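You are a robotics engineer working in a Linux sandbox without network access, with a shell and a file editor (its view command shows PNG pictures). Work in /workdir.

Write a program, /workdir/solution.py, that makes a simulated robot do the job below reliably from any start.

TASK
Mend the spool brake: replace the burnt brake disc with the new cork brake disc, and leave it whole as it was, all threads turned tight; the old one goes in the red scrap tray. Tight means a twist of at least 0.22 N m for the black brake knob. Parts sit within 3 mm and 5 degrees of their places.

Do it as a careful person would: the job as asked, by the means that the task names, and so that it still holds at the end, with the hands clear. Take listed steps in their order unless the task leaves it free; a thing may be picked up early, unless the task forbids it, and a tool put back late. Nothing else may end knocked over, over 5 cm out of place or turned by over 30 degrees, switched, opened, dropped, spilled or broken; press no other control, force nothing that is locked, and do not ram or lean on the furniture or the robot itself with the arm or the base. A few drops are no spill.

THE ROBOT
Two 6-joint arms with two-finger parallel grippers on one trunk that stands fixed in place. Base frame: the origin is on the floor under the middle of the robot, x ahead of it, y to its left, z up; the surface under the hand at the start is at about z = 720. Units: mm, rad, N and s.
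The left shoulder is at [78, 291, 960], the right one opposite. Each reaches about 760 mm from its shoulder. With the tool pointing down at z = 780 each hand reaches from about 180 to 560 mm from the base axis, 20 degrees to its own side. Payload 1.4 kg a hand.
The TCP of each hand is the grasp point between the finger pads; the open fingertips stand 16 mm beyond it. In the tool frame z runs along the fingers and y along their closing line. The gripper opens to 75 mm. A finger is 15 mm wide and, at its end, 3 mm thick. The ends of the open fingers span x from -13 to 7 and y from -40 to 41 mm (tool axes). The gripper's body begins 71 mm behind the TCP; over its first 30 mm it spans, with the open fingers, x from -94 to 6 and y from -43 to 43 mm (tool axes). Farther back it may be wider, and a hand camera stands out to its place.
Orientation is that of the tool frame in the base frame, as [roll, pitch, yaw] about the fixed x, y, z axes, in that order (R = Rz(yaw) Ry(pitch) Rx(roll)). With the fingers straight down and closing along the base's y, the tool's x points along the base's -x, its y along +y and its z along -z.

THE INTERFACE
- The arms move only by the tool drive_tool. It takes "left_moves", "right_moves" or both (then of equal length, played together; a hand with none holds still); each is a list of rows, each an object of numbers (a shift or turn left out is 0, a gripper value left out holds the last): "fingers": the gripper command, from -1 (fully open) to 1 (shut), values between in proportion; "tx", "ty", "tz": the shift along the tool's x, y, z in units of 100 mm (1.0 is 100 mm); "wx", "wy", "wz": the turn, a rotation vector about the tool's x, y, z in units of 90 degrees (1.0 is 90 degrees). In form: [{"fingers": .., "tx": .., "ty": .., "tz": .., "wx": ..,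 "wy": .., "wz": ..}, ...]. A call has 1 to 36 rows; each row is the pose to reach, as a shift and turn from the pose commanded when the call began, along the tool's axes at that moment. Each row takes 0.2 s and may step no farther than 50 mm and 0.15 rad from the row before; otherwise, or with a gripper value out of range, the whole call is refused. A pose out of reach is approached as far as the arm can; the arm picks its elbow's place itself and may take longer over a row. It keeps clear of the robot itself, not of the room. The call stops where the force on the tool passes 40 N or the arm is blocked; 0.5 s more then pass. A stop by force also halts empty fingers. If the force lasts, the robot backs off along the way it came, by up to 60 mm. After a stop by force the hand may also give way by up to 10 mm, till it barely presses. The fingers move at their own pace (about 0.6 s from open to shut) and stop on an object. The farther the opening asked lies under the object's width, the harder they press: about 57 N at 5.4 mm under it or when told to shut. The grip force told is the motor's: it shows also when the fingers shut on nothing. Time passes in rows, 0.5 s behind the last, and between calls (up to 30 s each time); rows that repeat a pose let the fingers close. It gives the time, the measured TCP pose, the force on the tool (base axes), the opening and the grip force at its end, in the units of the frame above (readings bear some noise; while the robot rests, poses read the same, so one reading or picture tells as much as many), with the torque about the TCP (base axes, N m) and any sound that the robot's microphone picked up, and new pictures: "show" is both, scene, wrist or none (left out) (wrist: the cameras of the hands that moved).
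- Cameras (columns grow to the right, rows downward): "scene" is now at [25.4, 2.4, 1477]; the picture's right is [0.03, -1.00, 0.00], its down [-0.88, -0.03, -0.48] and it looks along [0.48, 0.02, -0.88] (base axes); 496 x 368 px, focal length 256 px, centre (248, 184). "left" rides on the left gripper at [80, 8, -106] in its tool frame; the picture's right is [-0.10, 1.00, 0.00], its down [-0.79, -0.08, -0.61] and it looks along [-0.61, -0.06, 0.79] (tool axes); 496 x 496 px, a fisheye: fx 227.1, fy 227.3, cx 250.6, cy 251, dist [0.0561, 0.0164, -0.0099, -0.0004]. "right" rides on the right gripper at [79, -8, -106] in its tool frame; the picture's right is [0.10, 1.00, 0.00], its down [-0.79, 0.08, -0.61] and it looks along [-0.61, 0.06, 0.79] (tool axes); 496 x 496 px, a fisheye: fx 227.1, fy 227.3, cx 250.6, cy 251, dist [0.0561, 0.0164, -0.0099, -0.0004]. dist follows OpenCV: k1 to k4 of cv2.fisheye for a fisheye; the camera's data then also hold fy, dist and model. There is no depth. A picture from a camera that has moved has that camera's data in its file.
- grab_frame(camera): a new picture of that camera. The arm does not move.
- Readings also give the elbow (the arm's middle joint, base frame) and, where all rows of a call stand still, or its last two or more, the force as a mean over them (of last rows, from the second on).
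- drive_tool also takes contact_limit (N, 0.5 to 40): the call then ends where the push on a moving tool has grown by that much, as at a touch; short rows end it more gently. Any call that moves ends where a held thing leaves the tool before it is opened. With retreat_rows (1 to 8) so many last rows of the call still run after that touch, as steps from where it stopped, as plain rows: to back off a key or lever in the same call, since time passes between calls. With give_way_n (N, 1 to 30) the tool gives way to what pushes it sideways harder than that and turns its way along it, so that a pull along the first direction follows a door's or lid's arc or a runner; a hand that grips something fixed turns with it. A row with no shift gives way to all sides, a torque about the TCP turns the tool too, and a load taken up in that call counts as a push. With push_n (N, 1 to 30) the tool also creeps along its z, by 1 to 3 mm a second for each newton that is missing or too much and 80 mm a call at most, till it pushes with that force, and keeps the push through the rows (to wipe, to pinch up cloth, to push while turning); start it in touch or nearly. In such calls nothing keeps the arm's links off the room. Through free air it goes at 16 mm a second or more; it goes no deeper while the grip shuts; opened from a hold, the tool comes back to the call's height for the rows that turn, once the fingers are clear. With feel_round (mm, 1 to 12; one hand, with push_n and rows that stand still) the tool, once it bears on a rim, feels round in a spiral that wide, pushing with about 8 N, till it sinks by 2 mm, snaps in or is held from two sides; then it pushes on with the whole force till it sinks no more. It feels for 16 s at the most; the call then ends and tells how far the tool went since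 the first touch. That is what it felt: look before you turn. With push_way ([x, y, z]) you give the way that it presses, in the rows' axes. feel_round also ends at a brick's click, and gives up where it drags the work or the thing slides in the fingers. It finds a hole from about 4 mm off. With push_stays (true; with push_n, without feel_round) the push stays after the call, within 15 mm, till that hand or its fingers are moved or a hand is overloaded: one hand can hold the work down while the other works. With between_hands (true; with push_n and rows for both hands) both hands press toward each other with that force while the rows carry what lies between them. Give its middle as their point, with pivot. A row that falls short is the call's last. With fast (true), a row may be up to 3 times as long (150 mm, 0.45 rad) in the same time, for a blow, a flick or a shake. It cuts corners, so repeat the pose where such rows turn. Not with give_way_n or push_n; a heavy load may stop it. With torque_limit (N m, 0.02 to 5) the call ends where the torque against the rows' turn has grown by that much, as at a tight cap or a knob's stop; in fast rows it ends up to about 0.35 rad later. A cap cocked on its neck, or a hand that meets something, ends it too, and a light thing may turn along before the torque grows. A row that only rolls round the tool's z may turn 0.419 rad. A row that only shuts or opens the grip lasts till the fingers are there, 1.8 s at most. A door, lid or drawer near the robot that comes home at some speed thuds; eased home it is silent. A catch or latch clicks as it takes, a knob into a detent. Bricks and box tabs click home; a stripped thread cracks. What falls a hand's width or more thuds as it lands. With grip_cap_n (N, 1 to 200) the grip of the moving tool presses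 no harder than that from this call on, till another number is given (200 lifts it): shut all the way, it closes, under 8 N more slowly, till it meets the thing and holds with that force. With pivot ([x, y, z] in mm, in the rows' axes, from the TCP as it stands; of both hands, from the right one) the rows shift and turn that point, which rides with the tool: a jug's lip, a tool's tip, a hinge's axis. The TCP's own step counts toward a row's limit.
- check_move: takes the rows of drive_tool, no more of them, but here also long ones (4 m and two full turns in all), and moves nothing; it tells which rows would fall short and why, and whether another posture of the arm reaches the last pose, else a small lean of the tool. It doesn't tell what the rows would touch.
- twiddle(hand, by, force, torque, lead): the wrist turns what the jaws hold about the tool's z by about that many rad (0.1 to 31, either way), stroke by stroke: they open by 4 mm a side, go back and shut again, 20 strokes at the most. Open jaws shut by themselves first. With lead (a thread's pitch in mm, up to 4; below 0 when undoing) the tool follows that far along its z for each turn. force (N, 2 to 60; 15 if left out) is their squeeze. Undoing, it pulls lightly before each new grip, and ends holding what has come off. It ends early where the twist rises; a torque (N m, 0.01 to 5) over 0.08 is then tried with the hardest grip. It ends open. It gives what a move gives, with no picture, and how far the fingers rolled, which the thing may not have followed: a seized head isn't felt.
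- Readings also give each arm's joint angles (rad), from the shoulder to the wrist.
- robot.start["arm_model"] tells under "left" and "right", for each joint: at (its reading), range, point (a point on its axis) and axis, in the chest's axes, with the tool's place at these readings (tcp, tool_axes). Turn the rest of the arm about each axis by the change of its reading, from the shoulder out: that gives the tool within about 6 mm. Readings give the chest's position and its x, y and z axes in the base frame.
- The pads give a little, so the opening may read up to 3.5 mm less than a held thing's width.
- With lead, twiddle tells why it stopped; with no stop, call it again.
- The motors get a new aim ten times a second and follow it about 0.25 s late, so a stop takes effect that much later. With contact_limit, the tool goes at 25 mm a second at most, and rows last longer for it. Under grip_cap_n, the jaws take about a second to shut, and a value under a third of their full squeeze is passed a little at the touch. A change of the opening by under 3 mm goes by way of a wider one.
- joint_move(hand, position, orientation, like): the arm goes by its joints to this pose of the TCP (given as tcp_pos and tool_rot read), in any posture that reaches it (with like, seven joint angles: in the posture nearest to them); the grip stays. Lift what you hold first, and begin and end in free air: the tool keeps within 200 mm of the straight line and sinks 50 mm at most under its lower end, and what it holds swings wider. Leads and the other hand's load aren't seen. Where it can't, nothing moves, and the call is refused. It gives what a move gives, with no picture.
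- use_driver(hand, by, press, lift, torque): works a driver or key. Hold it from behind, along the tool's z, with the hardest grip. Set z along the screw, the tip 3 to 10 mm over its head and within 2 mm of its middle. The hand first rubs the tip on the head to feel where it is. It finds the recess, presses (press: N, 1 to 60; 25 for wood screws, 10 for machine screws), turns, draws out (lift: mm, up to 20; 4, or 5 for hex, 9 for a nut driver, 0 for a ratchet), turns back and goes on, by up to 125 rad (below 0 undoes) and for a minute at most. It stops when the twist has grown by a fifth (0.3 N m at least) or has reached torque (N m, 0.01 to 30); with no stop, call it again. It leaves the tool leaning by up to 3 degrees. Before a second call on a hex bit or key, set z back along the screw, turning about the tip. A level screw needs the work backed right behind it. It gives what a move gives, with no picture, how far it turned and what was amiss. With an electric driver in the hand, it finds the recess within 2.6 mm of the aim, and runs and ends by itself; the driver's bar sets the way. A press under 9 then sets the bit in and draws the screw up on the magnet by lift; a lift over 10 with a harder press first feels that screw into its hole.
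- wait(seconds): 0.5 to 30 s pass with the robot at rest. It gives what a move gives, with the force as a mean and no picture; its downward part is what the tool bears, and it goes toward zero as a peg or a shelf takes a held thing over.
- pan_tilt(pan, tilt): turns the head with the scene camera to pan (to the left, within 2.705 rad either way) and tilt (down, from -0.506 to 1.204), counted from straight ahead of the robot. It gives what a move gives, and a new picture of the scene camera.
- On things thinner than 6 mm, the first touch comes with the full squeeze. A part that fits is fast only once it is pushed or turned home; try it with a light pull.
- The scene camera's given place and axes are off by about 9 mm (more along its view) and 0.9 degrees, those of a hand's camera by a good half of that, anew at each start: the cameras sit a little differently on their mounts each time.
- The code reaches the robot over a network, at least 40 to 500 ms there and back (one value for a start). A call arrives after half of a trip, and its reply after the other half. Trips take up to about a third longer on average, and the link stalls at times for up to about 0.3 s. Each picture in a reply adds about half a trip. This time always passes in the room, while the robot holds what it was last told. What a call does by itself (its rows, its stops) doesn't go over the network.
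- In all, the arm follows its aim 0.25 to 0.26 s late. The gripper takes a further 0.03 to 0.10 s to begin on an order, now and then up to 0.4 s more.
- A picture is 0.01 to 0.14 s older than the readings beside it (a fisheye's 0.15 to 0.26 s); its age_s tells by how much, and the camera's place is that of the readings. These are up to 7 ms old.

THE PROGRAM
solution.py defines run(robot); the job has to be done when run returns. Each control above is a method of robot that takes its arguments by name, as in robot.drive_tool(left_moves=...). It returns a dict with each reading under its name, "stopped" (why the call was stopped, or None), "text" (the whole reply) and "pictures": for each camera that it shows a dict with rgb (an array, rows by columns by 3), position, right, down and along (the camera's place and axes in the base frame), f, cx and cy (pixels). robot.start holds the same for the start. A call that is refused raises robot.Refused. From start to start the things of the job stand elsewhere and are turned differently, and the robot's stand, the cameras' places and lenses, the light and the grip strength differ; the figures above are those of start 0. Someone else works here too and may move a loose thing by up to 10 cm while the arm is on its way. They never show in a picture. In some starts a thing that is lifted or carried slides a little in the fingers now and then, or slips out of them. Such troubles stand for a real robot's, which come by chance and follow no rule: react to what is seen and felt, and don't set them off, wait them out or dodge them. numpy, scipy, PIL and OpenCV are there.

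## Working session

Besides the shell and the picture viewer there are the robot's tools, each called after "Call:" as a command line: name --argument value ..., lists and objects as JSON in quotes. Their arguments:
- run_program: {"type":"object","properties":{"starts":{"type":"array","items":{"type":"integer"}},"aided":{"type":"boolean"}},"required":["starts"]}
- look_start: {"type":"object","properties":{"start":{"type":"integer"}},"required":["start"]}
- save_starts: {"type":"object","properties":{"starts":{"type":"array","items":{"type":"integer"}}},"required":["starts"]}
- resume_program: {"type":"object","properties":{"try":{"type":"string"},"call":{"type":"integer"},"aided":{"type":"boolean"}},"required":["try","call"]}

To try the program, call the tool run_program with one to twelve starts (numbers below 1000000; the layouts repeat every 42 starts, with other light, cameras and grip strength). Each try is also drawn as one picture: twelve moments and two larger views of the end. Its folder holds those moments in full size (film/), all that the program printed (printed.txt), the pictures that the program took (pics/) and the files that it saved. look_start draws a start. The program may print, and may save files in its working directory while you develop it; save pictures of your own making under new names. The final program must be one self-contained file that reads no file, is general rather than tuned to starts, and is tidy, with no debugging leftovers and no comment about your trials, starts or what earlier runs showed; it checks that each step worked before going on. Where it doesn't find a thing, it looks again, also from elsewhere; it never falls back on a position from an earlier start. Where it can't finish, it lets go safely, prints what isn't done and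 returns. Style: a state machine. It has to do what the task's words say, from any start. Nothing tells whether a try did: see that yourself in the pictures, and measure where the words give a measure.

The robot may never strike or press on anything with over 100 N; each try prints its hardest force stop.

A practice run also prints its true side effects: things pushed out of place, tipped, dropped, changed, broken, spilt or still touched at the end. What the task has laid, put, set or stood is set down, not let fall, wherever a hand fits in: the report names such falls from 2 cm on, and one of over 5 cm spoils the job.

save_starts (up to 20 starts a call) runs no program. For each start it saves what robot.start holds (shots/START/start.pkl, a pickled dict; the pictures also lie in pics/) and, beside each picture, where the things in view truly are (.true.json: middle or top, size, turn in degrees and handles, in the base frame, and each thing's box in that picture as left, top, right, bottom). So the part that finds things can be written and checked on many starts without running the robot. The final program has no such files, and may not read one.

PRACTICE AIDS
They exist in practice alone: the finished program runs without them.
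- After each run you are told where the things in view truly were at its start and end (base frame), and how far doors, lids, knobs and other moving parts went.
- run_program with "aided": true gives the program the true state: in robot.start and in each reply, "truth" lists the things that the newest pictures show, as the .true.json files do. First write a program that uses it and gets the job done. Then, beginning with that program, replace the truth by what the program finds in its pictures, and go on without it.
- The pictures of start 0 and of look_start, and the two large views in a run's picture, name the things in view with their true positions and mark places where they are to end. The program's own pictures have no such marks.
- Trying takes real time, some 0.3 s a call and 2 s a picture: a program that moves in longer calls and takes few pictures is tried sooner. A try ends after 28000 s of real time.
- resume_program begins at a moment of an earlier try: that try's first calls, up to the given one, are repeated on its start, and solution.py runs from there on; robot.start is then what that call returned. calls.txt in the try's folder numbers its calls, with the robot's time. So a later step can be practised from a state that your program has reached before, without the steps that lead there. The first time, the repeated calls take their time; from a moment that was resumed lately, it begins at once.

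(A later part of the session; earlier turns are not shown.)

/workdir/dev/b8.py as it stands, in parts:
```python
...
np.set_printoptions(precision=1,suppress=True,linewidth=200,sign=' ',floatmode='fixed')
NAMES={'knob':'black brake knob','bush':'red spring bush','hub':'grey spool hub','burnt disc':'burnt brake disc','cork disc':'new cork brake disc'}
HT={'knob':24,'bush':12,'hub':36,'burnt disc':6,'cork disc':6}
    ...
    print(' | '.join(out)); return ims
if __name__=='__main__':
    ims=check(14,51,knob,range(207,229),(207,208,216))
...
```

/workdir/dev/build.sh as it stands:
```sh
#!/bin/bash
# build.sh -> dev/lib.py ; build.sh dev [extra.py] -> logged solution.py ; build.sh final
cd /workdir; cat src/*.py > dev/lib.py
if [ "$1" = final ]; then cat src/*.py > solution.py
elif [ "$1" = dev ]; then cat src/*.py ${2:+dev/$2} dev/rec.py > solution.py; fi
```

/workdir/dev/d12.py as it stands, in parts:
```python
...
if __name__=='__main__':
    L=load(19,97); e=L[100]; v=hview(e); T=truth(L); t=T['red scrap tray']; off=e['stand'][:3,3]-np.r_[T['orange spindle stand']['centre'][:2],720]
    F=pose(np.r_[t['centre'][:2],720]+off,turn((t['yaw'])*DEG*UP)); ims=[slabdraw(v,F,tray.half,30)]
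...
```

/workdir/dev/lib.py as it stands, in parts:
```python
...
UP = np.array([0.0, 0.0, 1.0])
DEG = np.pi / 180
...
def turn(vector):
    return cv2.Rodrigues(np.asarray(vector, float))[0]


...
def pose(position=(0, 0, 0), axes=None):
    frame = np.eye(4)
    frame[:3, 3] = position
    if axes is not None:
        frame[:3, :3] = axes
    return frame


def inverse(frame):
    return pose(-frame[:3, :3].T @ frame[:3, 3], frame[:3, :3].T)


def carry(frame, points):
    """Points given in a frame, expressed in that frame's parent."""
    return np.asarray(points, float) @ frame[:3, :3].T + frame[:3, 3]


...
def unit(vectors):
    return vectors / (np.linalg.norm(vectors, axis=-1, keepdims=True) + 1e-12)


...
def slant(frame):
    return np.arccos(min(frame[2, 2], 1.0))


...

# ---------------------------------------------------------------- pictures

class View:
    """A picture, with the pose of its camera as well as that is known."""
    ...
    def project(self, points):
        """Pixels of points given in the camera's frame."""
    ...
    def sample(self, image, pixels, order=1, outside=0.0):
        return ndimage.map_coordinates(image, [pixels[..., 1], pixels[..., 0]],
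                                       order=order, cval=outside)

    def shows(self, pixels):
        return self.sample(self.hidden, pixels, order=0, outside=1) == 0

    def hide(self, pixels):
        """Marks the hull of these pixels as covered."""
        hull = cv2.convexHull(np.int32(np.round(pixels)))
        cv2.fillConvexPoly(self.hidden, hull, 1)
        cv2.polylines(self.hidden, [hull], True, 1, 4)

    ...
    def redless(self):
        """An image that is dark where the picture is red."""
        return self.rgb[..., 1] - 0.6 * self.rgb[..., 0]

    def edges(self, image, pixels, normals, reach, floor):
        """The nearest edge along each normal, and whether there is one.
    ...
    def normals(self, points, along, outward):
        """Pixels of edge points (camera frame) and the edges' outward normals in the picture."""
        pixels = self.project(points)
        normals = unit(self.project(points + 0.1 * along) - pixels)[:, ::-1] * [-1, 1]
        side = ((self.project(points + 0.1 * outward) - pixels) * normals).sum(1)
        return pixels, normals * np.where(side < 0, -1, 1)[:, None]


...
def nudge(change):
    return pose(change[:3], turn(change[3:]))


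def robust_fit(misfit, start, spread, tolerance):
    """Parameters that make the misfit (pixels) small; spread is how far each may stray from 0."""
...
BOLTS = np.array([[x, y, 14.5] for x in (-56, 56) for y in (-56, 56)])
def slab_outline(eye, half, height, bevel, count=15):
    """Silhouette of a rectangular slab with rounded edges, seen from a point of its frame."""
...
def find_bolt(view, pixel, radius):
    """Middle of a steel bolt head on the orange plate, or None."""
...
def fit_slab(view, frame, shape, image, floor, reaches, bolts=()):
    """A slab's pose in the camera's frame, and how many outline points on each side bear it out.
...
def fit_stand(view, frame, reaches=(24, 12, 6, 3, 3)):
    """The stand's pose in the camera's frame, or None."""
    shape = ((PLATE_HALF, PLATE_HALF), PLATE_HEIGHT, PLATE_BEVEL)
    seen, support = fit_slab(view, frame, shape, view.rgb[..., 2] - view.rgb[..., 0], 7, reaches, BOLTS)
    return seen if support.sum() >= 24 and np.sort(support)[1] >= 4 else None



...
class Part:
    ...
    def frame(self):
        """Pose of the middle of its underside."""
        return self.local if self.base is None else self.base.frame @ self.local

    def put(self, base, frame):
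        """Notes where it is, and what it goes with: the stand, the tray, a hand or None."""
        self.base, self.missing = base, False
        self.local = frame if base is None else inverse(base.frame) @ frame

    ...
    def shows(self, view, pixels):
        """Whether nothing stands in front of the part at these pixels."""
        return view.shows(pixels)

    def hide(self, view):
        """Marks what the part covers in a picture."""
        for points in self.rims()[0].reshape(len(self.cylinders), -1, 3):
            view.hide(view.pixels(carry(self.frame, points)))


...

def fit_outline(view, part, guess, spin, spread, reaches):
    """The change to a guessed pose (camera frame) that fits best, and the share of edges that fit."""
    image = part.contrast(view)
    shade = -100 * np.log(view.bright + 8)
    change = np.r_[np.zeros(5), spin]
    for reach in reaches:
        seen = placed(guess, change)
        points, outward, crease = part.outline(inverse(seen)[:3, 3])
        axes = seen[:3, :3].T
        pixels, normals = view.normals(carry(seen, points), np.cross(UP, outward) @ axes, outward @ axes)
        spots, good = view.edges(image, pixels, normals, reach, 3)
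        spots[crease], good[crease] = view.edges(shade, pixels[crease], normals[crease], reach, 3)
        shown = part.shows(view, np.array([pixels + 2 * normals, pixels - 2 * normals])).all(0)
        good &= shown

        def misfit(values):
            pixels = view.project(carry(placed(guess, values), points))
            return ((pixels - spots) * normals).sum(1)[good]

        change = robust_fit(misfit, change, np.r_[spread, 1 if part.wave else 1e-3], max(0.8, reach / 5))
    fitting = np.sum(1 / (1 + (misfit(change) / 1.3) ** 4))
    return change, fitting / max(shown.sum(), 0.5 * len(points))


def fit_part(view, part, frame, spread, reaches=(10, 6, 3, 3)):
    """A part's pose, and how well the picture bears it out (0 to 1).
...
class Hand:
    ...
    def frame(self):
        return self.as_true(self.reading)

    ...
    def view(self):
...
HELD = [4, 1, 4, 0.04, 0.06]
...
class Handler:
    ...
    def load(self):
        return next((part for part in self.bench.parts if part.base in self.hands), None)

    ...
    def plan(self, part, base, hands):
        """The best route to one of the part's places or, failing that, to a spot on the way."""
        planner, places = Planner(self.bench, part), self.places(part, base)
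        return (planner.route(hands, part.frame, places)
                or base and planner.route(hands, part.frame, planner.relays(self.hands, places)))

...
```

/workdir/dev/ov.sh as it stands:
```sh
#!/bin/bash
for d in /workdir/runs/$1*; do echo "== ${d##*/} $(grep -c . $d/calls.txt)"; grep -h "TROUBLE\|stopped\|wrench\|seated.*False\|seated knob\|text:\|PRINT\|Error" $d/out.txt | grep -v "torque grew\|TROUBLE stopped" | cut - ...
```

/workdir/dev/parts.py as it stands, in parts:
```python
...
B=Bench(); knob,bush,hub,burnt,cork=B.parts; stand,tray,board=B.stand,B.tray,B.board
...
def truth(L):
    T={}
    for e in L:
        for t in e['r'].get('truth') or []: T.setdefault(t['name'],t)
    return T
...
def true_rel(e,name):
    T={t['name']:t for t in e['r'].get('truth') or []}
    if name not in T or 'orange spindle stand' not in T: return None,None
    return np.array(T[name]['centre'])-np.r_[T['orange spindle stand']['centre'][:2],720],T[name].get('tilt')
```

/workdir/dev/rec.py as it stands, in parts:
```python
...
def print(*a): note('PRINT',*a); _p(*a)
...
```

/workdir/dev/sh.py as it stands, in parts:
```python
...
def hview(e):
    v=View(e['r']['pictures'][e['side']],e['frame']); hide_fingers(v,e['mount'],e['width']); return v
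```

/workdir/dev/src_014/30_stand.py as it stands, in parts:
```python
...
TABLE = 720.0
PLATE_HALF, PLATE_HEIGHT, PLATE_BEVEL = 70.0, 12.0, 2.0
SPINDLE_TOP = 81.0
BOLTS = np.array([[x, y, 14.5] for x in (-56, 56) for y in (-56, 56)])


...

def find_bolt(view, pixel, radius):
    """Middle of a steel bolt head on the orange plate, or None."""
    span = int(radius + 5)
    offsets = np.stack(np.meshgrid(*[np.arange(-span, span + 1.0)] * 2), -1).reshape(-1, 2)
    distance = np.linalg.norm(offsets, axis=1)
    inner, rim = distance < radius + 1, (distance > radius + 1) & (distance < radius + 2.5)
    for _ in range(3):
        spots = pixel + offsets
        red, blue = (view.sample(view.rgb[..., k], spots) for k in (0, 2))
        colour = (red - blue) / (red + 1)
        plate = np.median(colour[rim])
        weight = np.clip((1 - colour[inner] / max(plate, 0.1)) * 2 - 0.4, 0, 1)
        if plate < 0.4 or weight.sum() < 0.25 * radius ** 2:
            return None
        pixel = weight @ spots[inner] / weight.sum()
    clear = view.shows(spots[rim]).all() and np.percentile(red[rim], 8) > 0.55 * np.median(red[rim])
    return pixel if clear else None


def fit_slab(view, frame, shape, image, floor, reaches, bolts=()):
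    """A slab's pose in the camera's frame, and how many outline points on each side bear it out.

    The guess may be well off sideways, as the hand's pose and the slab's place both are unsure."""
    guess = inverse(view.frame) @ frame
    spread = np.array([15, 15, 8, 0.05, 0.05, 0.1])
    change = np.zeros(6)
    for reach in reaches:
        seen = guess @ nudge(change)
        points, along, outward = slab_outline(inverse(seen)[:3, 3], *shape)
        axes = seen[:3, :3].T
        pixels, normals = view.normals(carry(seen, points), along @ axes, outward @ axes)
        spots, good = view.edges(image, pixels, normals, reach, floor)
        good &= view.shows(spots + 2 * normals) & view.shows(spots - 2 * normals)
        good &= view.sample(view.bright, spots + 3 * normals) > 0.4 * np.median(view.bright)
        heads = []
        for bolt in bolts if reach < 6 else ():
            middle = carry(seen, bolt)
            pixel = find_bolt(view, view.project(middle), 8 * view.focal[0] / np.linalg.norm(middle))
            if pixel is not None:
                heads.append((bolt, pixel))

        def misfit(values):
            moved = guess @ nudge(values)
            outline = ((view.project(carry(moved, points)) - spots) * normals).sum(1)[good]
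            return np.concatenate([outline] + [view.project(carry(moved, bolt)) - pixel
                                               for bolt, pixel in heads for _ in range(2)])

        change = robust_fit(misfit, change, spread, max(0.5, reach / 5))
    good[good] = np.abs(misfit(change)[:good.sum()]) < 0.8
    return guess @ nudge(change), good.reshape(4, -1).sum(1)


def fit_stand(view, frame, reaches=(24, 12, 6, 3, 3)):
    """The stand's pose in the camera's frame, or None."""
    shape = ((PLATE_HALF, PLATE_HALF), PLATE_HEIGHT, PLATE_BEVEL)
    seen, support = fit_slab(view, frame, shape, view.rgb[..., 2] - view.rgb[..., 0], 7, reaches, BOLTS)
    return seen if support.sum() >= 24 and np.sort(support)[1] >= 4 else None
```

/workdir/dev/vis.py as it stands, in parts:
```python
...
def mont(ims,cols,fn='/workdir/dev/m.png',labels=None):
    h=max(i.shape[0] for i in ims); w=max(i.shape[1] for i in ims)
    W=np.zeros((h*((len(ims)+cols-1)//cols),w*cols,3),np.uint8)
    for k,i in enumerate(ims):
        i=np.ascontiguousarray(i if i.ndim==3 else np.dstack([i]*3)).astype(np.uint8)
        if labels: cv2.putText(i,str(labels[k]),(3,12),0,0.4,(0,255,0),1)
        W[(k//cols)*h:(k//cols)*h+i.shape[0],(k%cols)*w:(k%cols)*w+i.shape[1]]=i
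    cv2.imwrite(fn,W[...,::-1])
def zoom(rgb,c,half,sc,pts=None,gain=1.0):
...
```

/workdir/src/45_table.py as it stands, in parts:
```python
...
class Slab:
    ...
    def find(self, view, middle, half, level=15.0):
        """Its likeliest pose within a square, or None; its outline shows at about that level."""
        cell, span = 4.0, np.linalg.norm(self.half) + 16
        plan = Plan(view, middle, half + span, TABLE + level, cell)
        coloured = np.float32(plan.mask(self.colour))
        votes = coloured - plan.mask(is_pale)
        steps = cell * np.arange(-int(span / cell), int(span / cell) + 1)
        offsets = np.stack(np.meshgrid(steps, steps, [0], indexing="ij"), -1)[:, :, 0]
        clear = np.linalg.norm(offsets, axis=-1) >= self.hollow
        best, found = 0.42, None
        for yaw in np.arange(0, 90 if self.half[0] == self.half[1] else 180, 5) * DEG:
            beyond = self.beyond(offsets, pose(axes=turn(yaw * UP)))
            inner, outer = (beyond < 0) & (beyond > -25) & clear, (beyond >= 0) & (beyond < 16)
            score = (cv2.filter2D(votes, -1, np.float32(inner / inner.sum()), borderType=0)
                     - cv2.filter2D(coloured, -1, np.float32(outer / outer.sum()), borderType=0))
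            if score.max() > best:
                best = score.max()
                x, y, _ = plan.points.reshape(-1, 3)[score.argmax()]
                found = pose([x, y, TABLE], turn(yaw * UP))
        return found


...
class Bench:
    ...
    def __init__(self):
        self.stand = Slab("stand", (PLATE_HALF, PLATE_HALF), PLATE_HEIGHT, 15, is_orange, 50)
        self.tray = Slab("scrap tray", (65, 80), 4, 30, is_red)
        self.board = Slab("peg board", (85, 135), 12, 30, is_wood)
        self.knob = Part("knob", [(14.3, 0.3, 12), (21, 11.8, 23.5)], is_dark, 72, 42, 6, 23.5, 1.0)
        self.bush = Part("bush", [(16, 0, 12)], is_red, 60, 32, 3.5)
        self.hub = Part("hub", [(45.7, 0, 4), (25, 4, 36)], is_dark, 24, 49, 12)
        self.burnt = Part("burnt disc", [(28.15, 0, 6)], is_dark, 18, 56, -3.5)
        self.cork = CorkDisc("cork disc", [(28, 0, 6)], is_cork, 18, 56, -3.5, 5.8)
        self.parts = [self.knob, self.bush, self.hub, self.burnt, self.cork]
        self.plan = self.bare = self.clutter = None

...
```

View /workdir/dev/m.png

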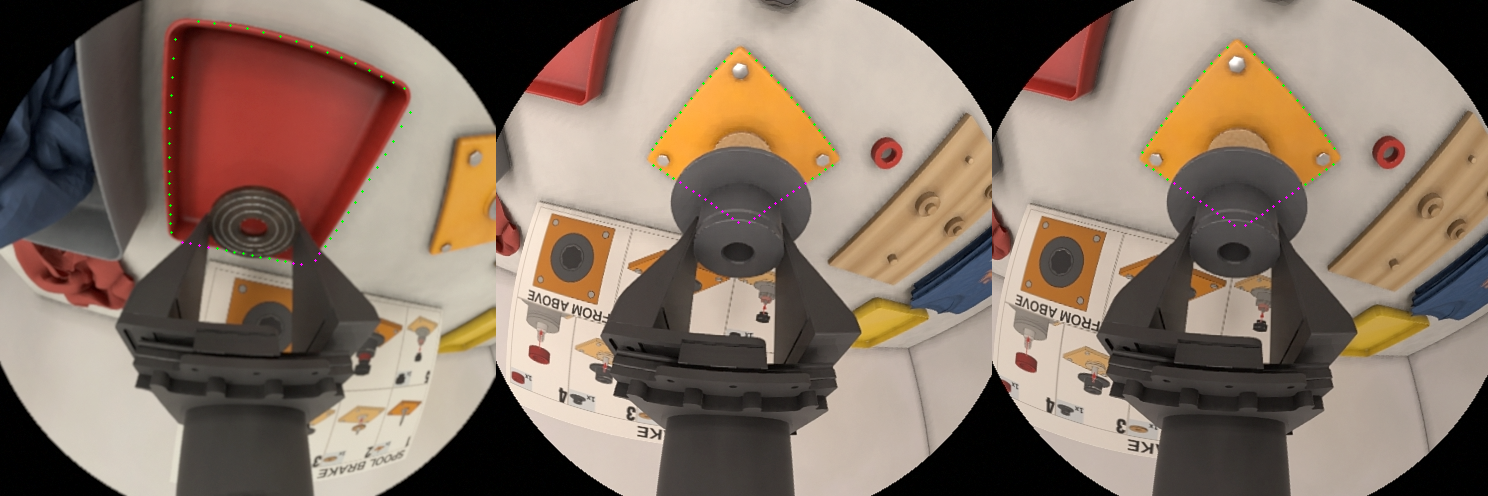

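```bash
cd /workdir/dev && cat > d13.py <<'E'
from b8 import *
import lib
L=load(19,101); ims=[]
fb=lib.find_bolt; got=[]
def spy(v,p,r):
    x=fb(v,p,r); got.append(None if x is None else x.round(1)); return x
lib.find_bolt=spy
for i in (136,137,150,151,152,153):
    e=L[i]; v=hview(e); hub.put(None,e['parts']['hub']); hub.hide(v); got.clear()
    seen,sup=fit_slab(v,e['stand'],((70,70),12,2.),v.rgb[...,2]-v.rgb[...,0],7,(24,12,6,3,3),BOLTS)
    cam=e['stand']@inverse(seen); F=cam@inverse(v.frame)@hub.frame; t,tilt=true_rel(e,'grey spool hub')
    px=v.project(carry(seen,BOLTS))
    print(i,sup,carry(F,[0,0,18])-e['stand'][:3,3],F[:2,2]/DEG,'true',t,tilt,[None if g is None else g-p for g,p in zip(got[-4:],px)])
    if i in (137,153):
        p,_,_=slab_outline(inverse(seen)[:3,3],(70,70),12,2.0); q=v.project(carry(seen,p)); ims.append(zoom(v.rgb,(245,140),115,3,[(q,(0,255,0)),(px,(0,0,255))]))
mont(ims,2)
E
python3 d13.py
```

```text
136 [  4  15  15   4] [ -8.3  -1.0 117.3] [-1.8 -0.8] true [ -4.0   0.0 117.0] 1 [array([ 0.6,  0.2]), array([ 0.1,  0.0]), None, array([-0.4,  0.1])]
137 [  5  15  15   4] [   0.8    1.5  108.3] [-0.0 -0.3] true [   5.0    3.0  108.0] 3 [array([ 0.4, -0.0]), array([-0.1,  0.2]), None, array([-0.8, -0.0])]
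150 [  4  15  15   4] [ -1.4  -0.5 110.9] [ 0.7  0.4] true [   3.0    1.0  111.0] 4 [array([ 0.6, -0.0]), array([ 0.0,  0.2]), None, array([-0.5,  0.0])]
151 [  5  15  15   4] [ -0.8  -0.1 111.7] [ 0.3  0.1] true [   4.0    1.0  112.0] 4 [array([ 0.6,  0.0]), array([-0.0,  0.1]), None, array([-0.6, -0.0])]
152 [  5  15  15   4] [   1.5    0.7  112.2] [-0.5 -0.2] true [   6.0    2.0  112.0] 3 [array([ 0.5, -0.0]), array([-0.0,  0.2]), None, array([-0.7, -0.0])]
153 [  5  15  15   4] [   1.2    0.6  111.0] [-0.4 -0.2] true [   6.0    2.0  111.0] 3 [array([ 0.4, -0.0]), array([-0.0,  0.2]), None, array([-0.5,  0.0])]
```

```bash
cd /workdir/dev && cat > d14.py <<'E'
from b8 import *
import sys,lib,re,os
def collect():
    C=[]
    for d in sorted(glob.glob('/workdir/runs/01[79]_start*')):
        run,s=d.split('/')[-1].split('_start'); L=load(run,s); state=''
        for l in open(d+'/out.txt'):
            if 'STATE' in l: state=l.split()[-1]
            m=re.match(r' *(\d+) +\d+ +load (\w+( disc)?) ',l)
            if not m or not state.startswith('fit'): continue
            i=int(m.group(1)); e=L[i]; t,tilt=true_rel(e,NAMES[m.group(2)])
            if t is None or np.linalg.norm(t[:2])>15 or 'side' not in e: continue
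            e=dict(e); e['r']=dict(e['r'],pictures={e['side']:e['r']['pictures'][e['side']]}); e.pop('kw')
            C.append((run,int(s),i,m.group(2),e,t,tilt))
    pickle.dump(C,open('/tmp/lineups.pkl','wb'))
def evaluate(c):
    run,s,i,n,e,t,tilt=c; P=[p for p in B.parts if p.name==n][0]; v=hview(e)
    F,q=fit_part(v,P,e['parts'][n],HELD); P.put(None,F); P.hide(v); seen=lib.fit_stand(v,e['stand'])
    if seen is None: return None
    cam=e['stand']@inverse(seen); G=cam@inverse(v.frame)@F; err=carry(G,[0,0,HT[n]/2])-e['stand'][:3,3]-t
    f=unit((cam[:3,2])*[1,1,0]); return np.r_[err@f,err@np.cross(UP,f),err[2],slant(G)/DEG-tilt]
def report(C,detail=False):
    from multiprocessing import Pool
    R=Pool(2).map(evaluate,C)
    for n in ('cork disc','hub','bush','knob'):
        by={}
        for c,r in zip(C,R):
            if c[3]==n and r is not None: by.setdefault((c[0],c[1]),[]).append(r)
        A=np.vstack([np.array(x) for x in by.values()]); print(n,len(A),'mean',A.mean(0),'sd',A.std(0),'max',np.abs(A).max(0), 'none',sum(r is None for c,r in zip(C,R) if c[3]==n))
        if detail: print('   fwd by run',{k[1]:round(np.mean(x,0)[0],1) for k,x in by.items()})
    return R
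if __name__=='__main__':
    if not os.path.exists('/tmp/lineups.pkl'): collect()
    report(pickle.load(open('/tmp/lineups.pkl','rb')),True)
E
OMP_NUM_THREADS=1 python3 d14.py | sed 's/np.float64//g'
```

```text
cork disc 63 mean [-0.4 -0.5  0.1 -0.3] sd [ 1.0  0.8  0.6  0.8] max [ 2.8  2.7  1.5  1.8] none 0
   fwd by run {84: (0.0), 85: (-2.0), 86: (0.6), 88: (0.8), 89: (-0.5), 90: (0.1), 91: (-0.1), 100: (1.2), 101: (-0.2), 87: (-0.2), 92: (-0.1), 93: (0.0), 94: (-0.5), 95: (0.8), 96: (-0.6), 98: (-2.5), 99: (-0.7)}
hub 56 mean [-1.3 -0.0  0.5 -0.9] sd [ 1.6  0.5  0.5  1.0] max [ 5.0  1.2  2.4  3.8] none 0
   fwd by run {84: (0.5), 85: (-1.5), 86: (-0.3), 88: (-1.5), 89: (0.6), 90: (-1.5), 91: (-0.4), 100: (-0.2), 101: (-4.7), 87: (0.7), 92: (-1.9), 93: (-0.2), 94: (-3.5), 95: (0.1), 96: (0.1), 98: (-2.5), 99: (-0.9)}
bush 47 mean [ 0.2 -0.1 -0.1  0.1] sd [ 0.6  0.5  0.6  0.8] max [ 1.1  1.5  1.6  2.1] none 0
   fwd by run {84: (-0.3), 86: (-0.3), 88: (0.4), 89: (0.8), 90: (0.4), 91: (-0.1), 100: (0.8), 101: (-0.9), 85: (0.9), 87: (0.5), 92: (-0.4), 93: (0.1), 94: (0.1), 95: (0.8), 96: (-0.2), 98: (0.1), 99: (0.2)}
knob 127 mean [ 0.2 -0.2  0.1 -0.7] sd [ 0.7  0.7  0.7  0.8] max [ 1.7  1.5  2.0  2.7] none 0
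   fwd by run {84: (-0.4), 86: (0.2), 88: (0.4), 89: (0.8), 90: (0.9), 91: (-0.5), 100: (0.8), 101: (0.0), 85: (-0.5), 87: (0.1), 92: (0.0), 93: (0.1), 94: (0.3), 95: (1.1), 96: (-0.3), 98: (0.3), 99: (0.3)}
```

```bash
cd /workdir/dev && cat > d15.py <<'E'
from d14 import *
import lib
C=[c for c in pickle.load(open('/tmp/lineups.pkl','rb'))]
C=[c for k,c in enumerate(C) if c[3] in('hub',) or k%4==0]
def prep(c):
    run,s,i,n,e,t,tilt=c; P=[p for p in B.parts if p.name==n][0]; v=hview(e)
    F,q=fit_part(v,P,e['parts'][n],HELD); P.put(None,F); P.hide(v); seen=lib.fit_stand(v,e['stand'])
    pts,al,ou=slab_outline(inverse(seen)[:3,3],(70,70),12,2.); ax=seen[:3,:3].T
    px,nr=v.normals(carry(seen,pts),al@ax,ou@ax); sp,g=v.edges(v.rgb[...,2]-v.rgb[...,0],px,nr,3,7)
    g&=v.shows(sp+2*nr)&v.shows(sp-2*nr)&(v.sample(v.bright,sp+3*nr)>0.4*np.median(v.bright))
    hs=[(b,find_bolt(v,v.project(carry(seen,b)),8*v.focal[0]/np.linalg.norm(carry(seen,b)))) for b in BOLTS]
    w=View.__new__(View); w.focal,w.centre,w.dist=v.focal,v.centre,v.dist
    return dict(n=n,s=s,v=w,seen=seen,sp=sp,nr=nr,g=g,hs=[h for h in hs if h[1] is not None],part=inverse(v.frame)@F,t=t,tilt=tilt,ht=HT[n])
from multiprocessing import Pool
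D=Pool(2).map(prep,C); pickle.dump(D,open('/tmp/lineprep.pkl','wb'))
E
OMP_NUM_THREADS=1 python3 d15.py; cat > d16.py <<'E'
from b8 import *
D=pickle.load(open('/tmp/lineprep.pkl','rb'))
def solve(d,half=70,bev=2.,bias=0,bxy=56,bz=14.5,wb=2,k1=0,fs=1,h=12):
    v=View.__new__(View); v.focal=d['v'].focal*fs; v.centre=d['v'].centre; v.dist=np.array(d['v'].dist)+[k1,0,0,0]
    seen=d['seen']; pts,_,_=slab_outline(inverse(seen)[:3,3],(half,half),h,bev)
    def mis(x):
        M=seen@nudge(x); o=(((v.project(carry(M,pts))-d['sp'])*d['nr']).sum(1)+bias)[d['g']]
        return np.concatenate([o]+[v.project(carry(M,np.r_[np.sign(b[:2])*bxy,bz]))-p for b,p in d['hs'] for _ in range(wb)])
    x=robust_fit(mis,np.zeros(6),np.array([15,15,8,.05,.05,.1]),0.6); S=seen@nudge(x); G=inverse(S)@d['part']
    r=mis(x); return G,inverse(S),np.sqrt(np.mean(np.minimum(r**2,1)))
def ev(**k):
    E={}; R=[]
    for d in D:
        G,cam,r=solve(d,**k); G0,cam0,_=d.setdefault('base',solve(d)); R.append(r)
        e0=d['e0']; f=unit(cam[:3,2]*[1,1,0]); E.setdefault(d['n'],[]).append(e0+(carry(G,[0,0,d['ht']/2])-carry(G0,[0,0,d['ht']/2]))@f)
    print(k,'rms px %.3f'%np.mean(R),' '.join('%s %.1f/%.1f/%.1f'%(n[:4],np.mean(e),np.std(e),np.abs(e).max()) for n,e in E.items()))
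import d14
C=[c for c in pickle.load(open('/tmp/lineups.pkl','rb'))]; C=[c for k,c in enumerate(C) if c[3] in('hub',) or k%4==0]
for d,c in zip(D,C):
    S=c[4]['stand']; G,cam,_=solve(d); G=S@G; f=unit((S@cam)[:3,2]*[1,1,0]); d['e0']=(carry(G,[0,0,d['ht']/2])-S[:3,3]-d['t'])@f
if __name__=='__main__':
    for k in ({},dict(wb=0),dict(wb=6),dict(half=69.7),dict(half=70.3),dict(bias=-.3),dict(bias=.3),dict(bz=13.5),dict(bz=15.5),dict(bxy=56.3),dict(bev=1.),dict(bev=3.),dict(fs=1.01),dict(fs=.99),dict(k1=.01),dict(k1=-.01)): ev(**k)
E
OMP_NUM_THREADS=1 python3 d16.py
```

```text
{} rms px 0.207 cork -0.2/1.1/2.2 hub -1.3/1.7/5.0 knob 0.1/0.7/1.5 bush 0.3/0.5/1.0
{'wb': 0} rms px 0.091 cork 0.3/0.8/2.2 hub 0.2/0.7/2.5 knob 0.7/0.7/2.2 bush 1.1/0.7/2.4
{'wb': 6} rms px 0.250 cork -0.2/1.3/2.7 hub -1.3/1.9/5.7 knob -0.1/1.0/2.4 bush -0.1/0.9/2.0
{'half': 69.7} rms px 0.263 cork 0.2/1.0/1.8 hub -1.5/1.8/5.2 knob 0.4/0.7/1.9 bush 0.7/0.5/1.6
{'half': 70.3} rms px 0.196 cork -0.4/1.0/2.2 hub -1.1/1.4/4.4 knob -0.2/0.7/1.7 bush -0.0/0.6/1.4
{'bias': -0.3} rms px 0.256 cork 0.2/1.0/1.9 hub -1.3/1.8/4.9 knob 0.6/0.7/2.0 bush 0.8/0.5/1.7
{'bias': 0.3} rms px 0.200 cork -0.5/1.0/2.4 hub -1.3/1.4/4.7 knob -0.3/0.7/1.9 bush -0.1/0.6/1.5
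{'bz': 13.5} rms px 0.233 cork -0.6/1.2/3.0 hub -2.3/1.8/6.4 knob -0.3/0.8/1.6 bush -0.0/0.5/1.0
{'bz': 15.5} rms px 0.231 cork 0.2/0.9/2.2 hub -0.2/1.4/3.1 knob 0.6/0.6/1.8 bush 0.8/0.5/1.8
{'bxy': 56.3} rms px 0.280 cork -0.3/0.9/2.2 hub -2.2/1.8/5.8 knob -0.0/0.6/1.3 bush 0.3/0.5/1.1
{'bev': 1.0} rms px 0.218 cork -0.6/1.1/2.7 hub -1.7/1.8/5.9 knob -0.3/0.8/1.8 bush -0.1/0.5/1.3
{'bev': 3.0} rms px 0.225 cork 0.3/0.9/1.9 hub -0.8/1.4/3.8 knob 0.5/0.7/1.9 bush 0.7/0.5/1.5
{'fs': 1.01} rms px 0.214 cork -1.5/1.0/3.6 hub -2.7/1.5/6.3 knob -1.5/0.7/3.0 bush -1.3/0.6/2.6
{'fs': 0.99} rms px 0.215 cork 1.2/1.1/3.0 hub 0.1/1.8/3.6 knob 1.7/0.7/3.2 bush 1.9/0.5/2.7
{'k1': 0.01} rms px 0.217 cork -1.0/1.0/2.7 hub -2.1/1.9/5.7 knob -0.6/0.8/2.5 bush -0.5/0.5/1.5
{'k1': -0.01} rms px 0.236 cork 0.7/1.3/2.6 hub -0.5/1.5/4.2 knob 0.8/0.7/2.1 bush 1.2/0.7/2.1
```

```bash
cd /workdir/dev && sed -i 's/\[v.project(carry(M,np.r_\[np.sign(b\[:2\])\*bxy,bz\]))-p for b,p in d\[.hs.\] for _ in range(wb)\]/[wb**.5*(v.project(carry(M,np.r_[np.sign(b[:2])*bxy,bz]))-p) for b,p in d["hs"]]/' d16.py && cat > d17.py <<'E'
from d16 import *
for k in (dict(wb=0),dict(wb=0,half=70.3),dict(wb=0,bias=.2),dict(wb=0,bias=.4),dict(wb=0,bev=1.5),dict(wb=0,bev=1),dict(wb=.1),dict(wb=.3),dict(wb=.3,bxy=55.7),dict(wb=.3,bxy=55.7,bz=15),dict(wb=1,bxy=55.7,bz=15),dict(wb=1,bxy=55.5,bz=14.5),dict(wb=.15,bxy=55.7,bz=14.5,bias=.15)): ev(**k)
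E
OMP_NUM_THREADS=1 python3 d17.py
```

```text
{'wb': 0} rms px 0.086 cork 0.3/0.8/2.2 hub 0.2/0.7/2.5 knob 0.7/0.7/2.2 bush 1.1/0.7/2.4
{'wb': 0, 'half': 70.3} rms px 0.086 cork -0.2/0.8/1.7 hub -0.2/0.7/2.0 knob 0.3/0.7/1.9 bush 0.6/0.7/1.9
{'wb': 0, 'bias': 0.2} rms px 0.087 cork -0.0/0.8/1.9 hub -0.1/0.7/2.1 knob 0.4/0.8/1.9 bush 0.7/0.7/2.1
{'wb': 0, 'bias': 0.4} rms px 0.088 cork -0.3/0.8/1.6 hub -0.4/0.7/1.8 knob 0.0/0.8/2.2 bush 0.4/0.7/1.7
{'wb': 0, 'bev': 1.5} rms px 0.087 cork 0.1/0.8/2.1 hub 0.2/0.6/2.4 knob 0.6/0.8/2.2 bush 1.0/0.7/2.3
{'wb': 0, 'bev': 1} rms px 0.088 cork -0.0/0.9/2.1 hub 0.1/0.6/2.3 knob 0.5/0.8/2.2 bush 0.9/0.8/2.3
{'wb': 0.1} rms px 0.116 cork 0.2/0.8/2.1 hub -0.2/0.9/2.3 knob 0.6/0.7/1.8 bush 1.0/0.6/2.2
{'wb': 0.3} rms px 0.141 cork 0.1/0.8/2.0 hub -0.7/1.2/3.3 knob 0.5/0.6/1.5 bush 0.8/0.5/2.0
{'wb': 0.3, 'bxy': 55.7} rms px 0.138 cork 0.2/0.8/2.1 hub -0.3/1.1/2.5 knob 0.6/0.7/1.6 bush 0.9/0.6/1.9
{'wb': 0.3, 'bxy': 55.7, 'bz': 15} rms px 0.131 cork 0.2/0.8/2.2 hub -0.0/1.0/2.4 knob 0.6/0.7/1.7 bush 0.9/0.6/2.0
{'wb': 1, 'bxy': 55.7, 'bz': 15} rms px 0.161 cork 0.2/0.9/2.3 hub -0.0/1.1/2.8 knob 0.6/0.7/1.6 bush 0.8/0.5/1.7
{'wb': 1, 'bxy': 55.5, 'bz': 14.5} rms px 0.198 cork 0.2/0.9/2.2 hub 0.0/1.1/2.6 knob 0.6/0.7/1.5 bush 0.8/0.6/1.8
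{'wb': 0.15, 'bxy': 55.7, 'bz': 14.5, 'bias': 0.15} rms px 0.128 cork 0.0/0.8/1.9 hub -0.3/0.9/2.1 knob 0.4/0.7/1.7 bush 0.7/0.6/1.9
```

```bash
cd /workdir && python3 - <<'E'
def sub(f,a,b):
    s=open(f).read(); assert s.count(a)==1,(f,a,s.count(a)); open(f,'w').write(s.replace(a,b))
f='src/30_stand.py'
s=open(f).read(); i=s.index('def find_bolt'); j=s.index('def fit_slab'); open(f,'w').write(s[:i]+s[j:])
sub(f,'''BOLTS = np.array([[x, y, 14.5] for x in (-56, 56) for y in (-56, 56)])
''','')
sub(f,'70.0, 12.0, 2.0','70.3, 12.0, 2.0')
sub(f,', reaches, bolts=()):',', reaches):')
sub(f,'''        heads = []
        for bolt in bolts if reach < 6 else ():
            middle = carry(seen, bolt)
            pixel = find_bolt(view, view.project(middle), 8 * view.focal[0] / np.linalg.norm(middle))
            if pixel is not None:
                heads.append((bolt, pixel))

        def misfit(values):
            moved = guess @ nudge(values)
            outline = ((view.project(carry(moved, points)) - spots) * normals).sum(1)[good]
            return np.concatenate([outline] + [view.project(carry(moved, bolt)) - pixel
                                               for bolt, pixel in heads for _ in range(2)])
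''','''
        def misfit(values):
            pixels = view.project(carry(guess @ nudge(values), points))
            return ((pixels - spots) * normals).sum(1)[good]
''')
sub(f,'np.abs(misfit(change)[:good.sum()]) < 0.8','np.abs(misfit(change)) < 0.8')
sub(f,', 7, reaches, BOLTS)',', 7, reaches)')
sub('src/45_table.py','''                     - cv2.filter2D(coloured, -1, np.float32(outer / outer.sum()), borderType=0))
''','''                     - cv2.filter2D(coloured, -1, np.float32(outer / outer.sum()), borderType=0))
            score[np.abs(plan.points[..., :2] - middle[:2]).max(-1) > half] = 0
''')
E
dev/build.sh; cd dev; OMP_NUM_THREADS=1 python3 d14.py | sed 's/np.float64//g' | grep -v "fwd by"; cat > d18.py <<'E'
from b8 import *
import re
for d in sorted(glob.glob('/workdir/runs/01[579]_start*')):
    run,s=d.split('/')[-1].split('_start'); idx=[int(l.split()[0]) for l in open(d+'/out.txt') if ' tray ' in l and 'TROUBLE' not in l]
    if not idx: continue
    L=load(run,s); T=truth(L); t=T['red scrap tray']
    for i in idx[:2]:
        e=L[i]; v=hview(e); burnt.put(None,e['parts']['burnt disc']); burnt.hide(v); off=e['stand'][:3,3]-np.r_[T['orange spindle stand']['centre'][:2],720]
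        tray.frame=pose(np.r_[t['centre'][:2],720]+off+[6,-6,0],turn((t['yaw']+(90 if t['size'][0]>t['size'][1] else 0)+3)*DEG*UP))
        rough=tray.find(v,tray.frame[:3,3],120,26); o=''
        for g in (tray.frame,rough):
            if g is None: o+=' none'; continue
            seen,sup=fit_slab(v,g,(tray.half,30,2.),v.redless(),5,(24,12,6,3,3)); o+=' %s %s'%(sup,((v.frame@seen)[:3,3]-tray.frame[:3,3]+[6,-6,0]).round())
        print(s,i,o)
E
python3 d18.py
```

```text
cork disc 63 mean [-0.2 -0.5  1.0 -0.2] sd [ 0.8  1.0  0.6  0.7] max [ 1.8  3.0  2.1  1.9] none 0
hub 56 mean [-0.1 -0.2  1.5 -0.4] sd [ 0.6  0.9  0.5  0.6] max [ 2.1  2.8  3.7  1.7] none 0
bush 47 mean [ 0.4 -0.0  0.9  0.1] sd [ 0.8  0.8  0.6  0.7] max [ 2.0  1.5  2.2  1.8] none 0
knob 127 mean [ 0.4 -0.2  1.1 -0.6] sd [ 0.7  1.1  0.6  0.6] max [ 2.0  2.8  2.8  2.3] none 0
42 121  [ 15   5  11  15] [-14.0   1.0   1.0] [ 11  15  15   5] [-14.0   1.0   1.0]
42 122  [ 15  10   8  13] [-12.0   4.0  -0.0] [  8  13  15  10] [-12.0   4.0  -0.0]
50 118  [ 15   9   7  12] [ 12.0 -11.0  -2.0] [  7  12  15   9] [ 12.0 -11.0  -2.0]
64 125  [ 15  11   9  14] [  5.0 -12.0  -1.0] [  9  14  15  11] [  5.0 -12.0  -1.0]
75 205  [  2  13   1  14] [-5.0 -2.0  4.0] [  0   1  14   6] [ -6.0 -39.0 -10.0]
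84 93  [ 15   6  11  15] [-4.0  1.0  0.0] [ 11  15  15   6] [-4.0  1.0  0.0]
85 94  [ 15  10  10  15] [ 0.0 -0.0 -1.0] [ 10  15  15  10] [ 0.0 -0.0 -1.0]
86 99  [ 11  10  15  15] [ 1.0 -1.0 -0.0] [ 15  15  11  10] [ 1.0 -1.0 -0.0]
87 96  [ 11   9  14  12] [ 1.0 -9.0  1.0] [ 14  12  11   9] [ 1.0 -9.0  1.0]
88 94  [ 14   0  14  13] [ 5.0 -9.0  1.0] [ 14  13  14   0] [ 5.0 -9.0  1.0]
89 93  [ 12  10  15  12] [  7.0 -15.0   1.0] [ 15  12  12  10] [  7.0 -15.0   1.0]
90 92  [ 15   0  12  12] [ 5.0 -6.0  0.0] [ 12  12  15   0] [ 5.0 -6.0  0.0]
91 92  [  4   6  15  13] [-3.0  5.0  1.0] [ 15  13   4   6] [-3.0  5.0  1.0]
100 97  [ 12   4  15  15] [-2.0  4.0  1.0] [ 15  15  12   4] [-2.0  4.0  1.0]
101 99  [ 12   4  14  11] [-0.0  2.0  0.0] [ 14  11  12   4] [-0.0  2.0  0.0]
101 100  [  8  10  13  13] [ 3.0  2.0 -1.0] [ 13  13   8  10] [ 3.0  2.0 -1.0]
85 98  [ 15  10  11  15] [ 2.0 -5.0 -1.0] [ 11  15  15  10] [ 2.0 -5.0 -1.0]
87 97  [ 12   9  15  12] [ 1.0 -9.0  2.0] [ 15  12  12   9] [ 1.0 -9.0  2.0]
92 99  [ 15   6   9  12] [ 7.0 -9.0 -3.0] [  9  12  15   6] [ 7.0 -9.0 -3.0]
93 98  [ 13   4  14  15] [ 14.0 -22.0  -2.0] [ 14  15  13   4] [ 14.0 -22.0  -2.0]
94 96  [ 15   3  12  15] [  3.0 -11.0   1.0] [ 12  15  15   3] [  3.0 -11.0   1.0]
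94 100  [ 11   9  15  15] [  4.0 -16.0   1.0] [ 15  15  11   9] [  4.0 -16.0   1.0]
95 100  [ 15   2  11  13] [-1.0  2.0 -2.0] [ 11  13  15   2] [-1.0  2.0 -2.0]
96 93  [  0  15  12  12] [-2.0  1.0  3.0] [ 12  12   0  15] [-2.0  1.0  3.0]
97 100  [ 15   3  13  15] [-2.0 -4.0  1.0] [ 13  15  15   3] [-2.0 -4.0  1.0]
98 95  [ 15   1  15  15] [-3.0 -8.0  1.0] [ 15  15  15   1] [-3.0 -8.0  1.0]
98 99  [ 11   7  15  15] [ -4.0 -11.0  -0.0] [ 15  15  11   7] [ -4.0 -11.0  -0.0]
99 95  [  5   8   0  13] [-5.0 -0.0  1.0] [  0   0  12   7] [-20.0  -5.0  -3.0]
99 96  [  4  11   1  15] [-3.0 -1.0  3.0] [  7   0  10   4] [-34.0  30.0  15.0]
```

```bash
cd /workdir; ls; ls src dev runs | head -100; wc -l src/*
```

```text
dev
pics
runs
shots
solution.py
src
start0
dev:
a1.py
a10.py
a11.py
a12.py
a13.py
a14.py
a15.py
a16.py
a17.py
a18.py
a19.py
a2.py
a20.py
a21.py
a22.py
a23.py
a24.py
a3.py
a4.py
a5.py
a6.py
a7.py
a8.py
a9.py
b1.py
b2.py
b3.py
b4.py
b5.py
b6.py
b7.py
b8.py
base.py
build.sh
c1.py
c2.py
c3.py
c4.py
c5.py
c6.py
cal0.pkl
d1.py
d10.py
d11.py
d12.py
d13.py
d14.py
d15.py
d16.py
d17.py
d18.py
d2.py
d3.py
d4.py
d5.py
d6.py
d7.py
d8.py
d9.py
e1.py
e2.py
e3.py
e4.py
e5.py
e6.py
kin.py
lay.py
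lib.py
m.png
m1.png
m2.png
mont.py
oldlib.py
out.sh
ov.sh
parts.py
r0.py
rec.py
sh.py
src_014
vis.py
x_centre.py
x_reach.py

runs:
004_start0
005_start0
006_start0
007_start0
008_start0
009_start9
010_start12
011_start12
012_start44
012_start45
012_start50
012_start51
012_start56
012_start57
  140 src/10_geometry.py
  231 src/20_view.py
   54 src/30_stand.py
  192 src/40_parts.py
  167 src/45_table.py
  147 src/50_hand.py
   80 src/60_plan.py
  342 src/70_handling.py
  145 src/80_thread.py
  182 src/90_job.py
 1680 total
```

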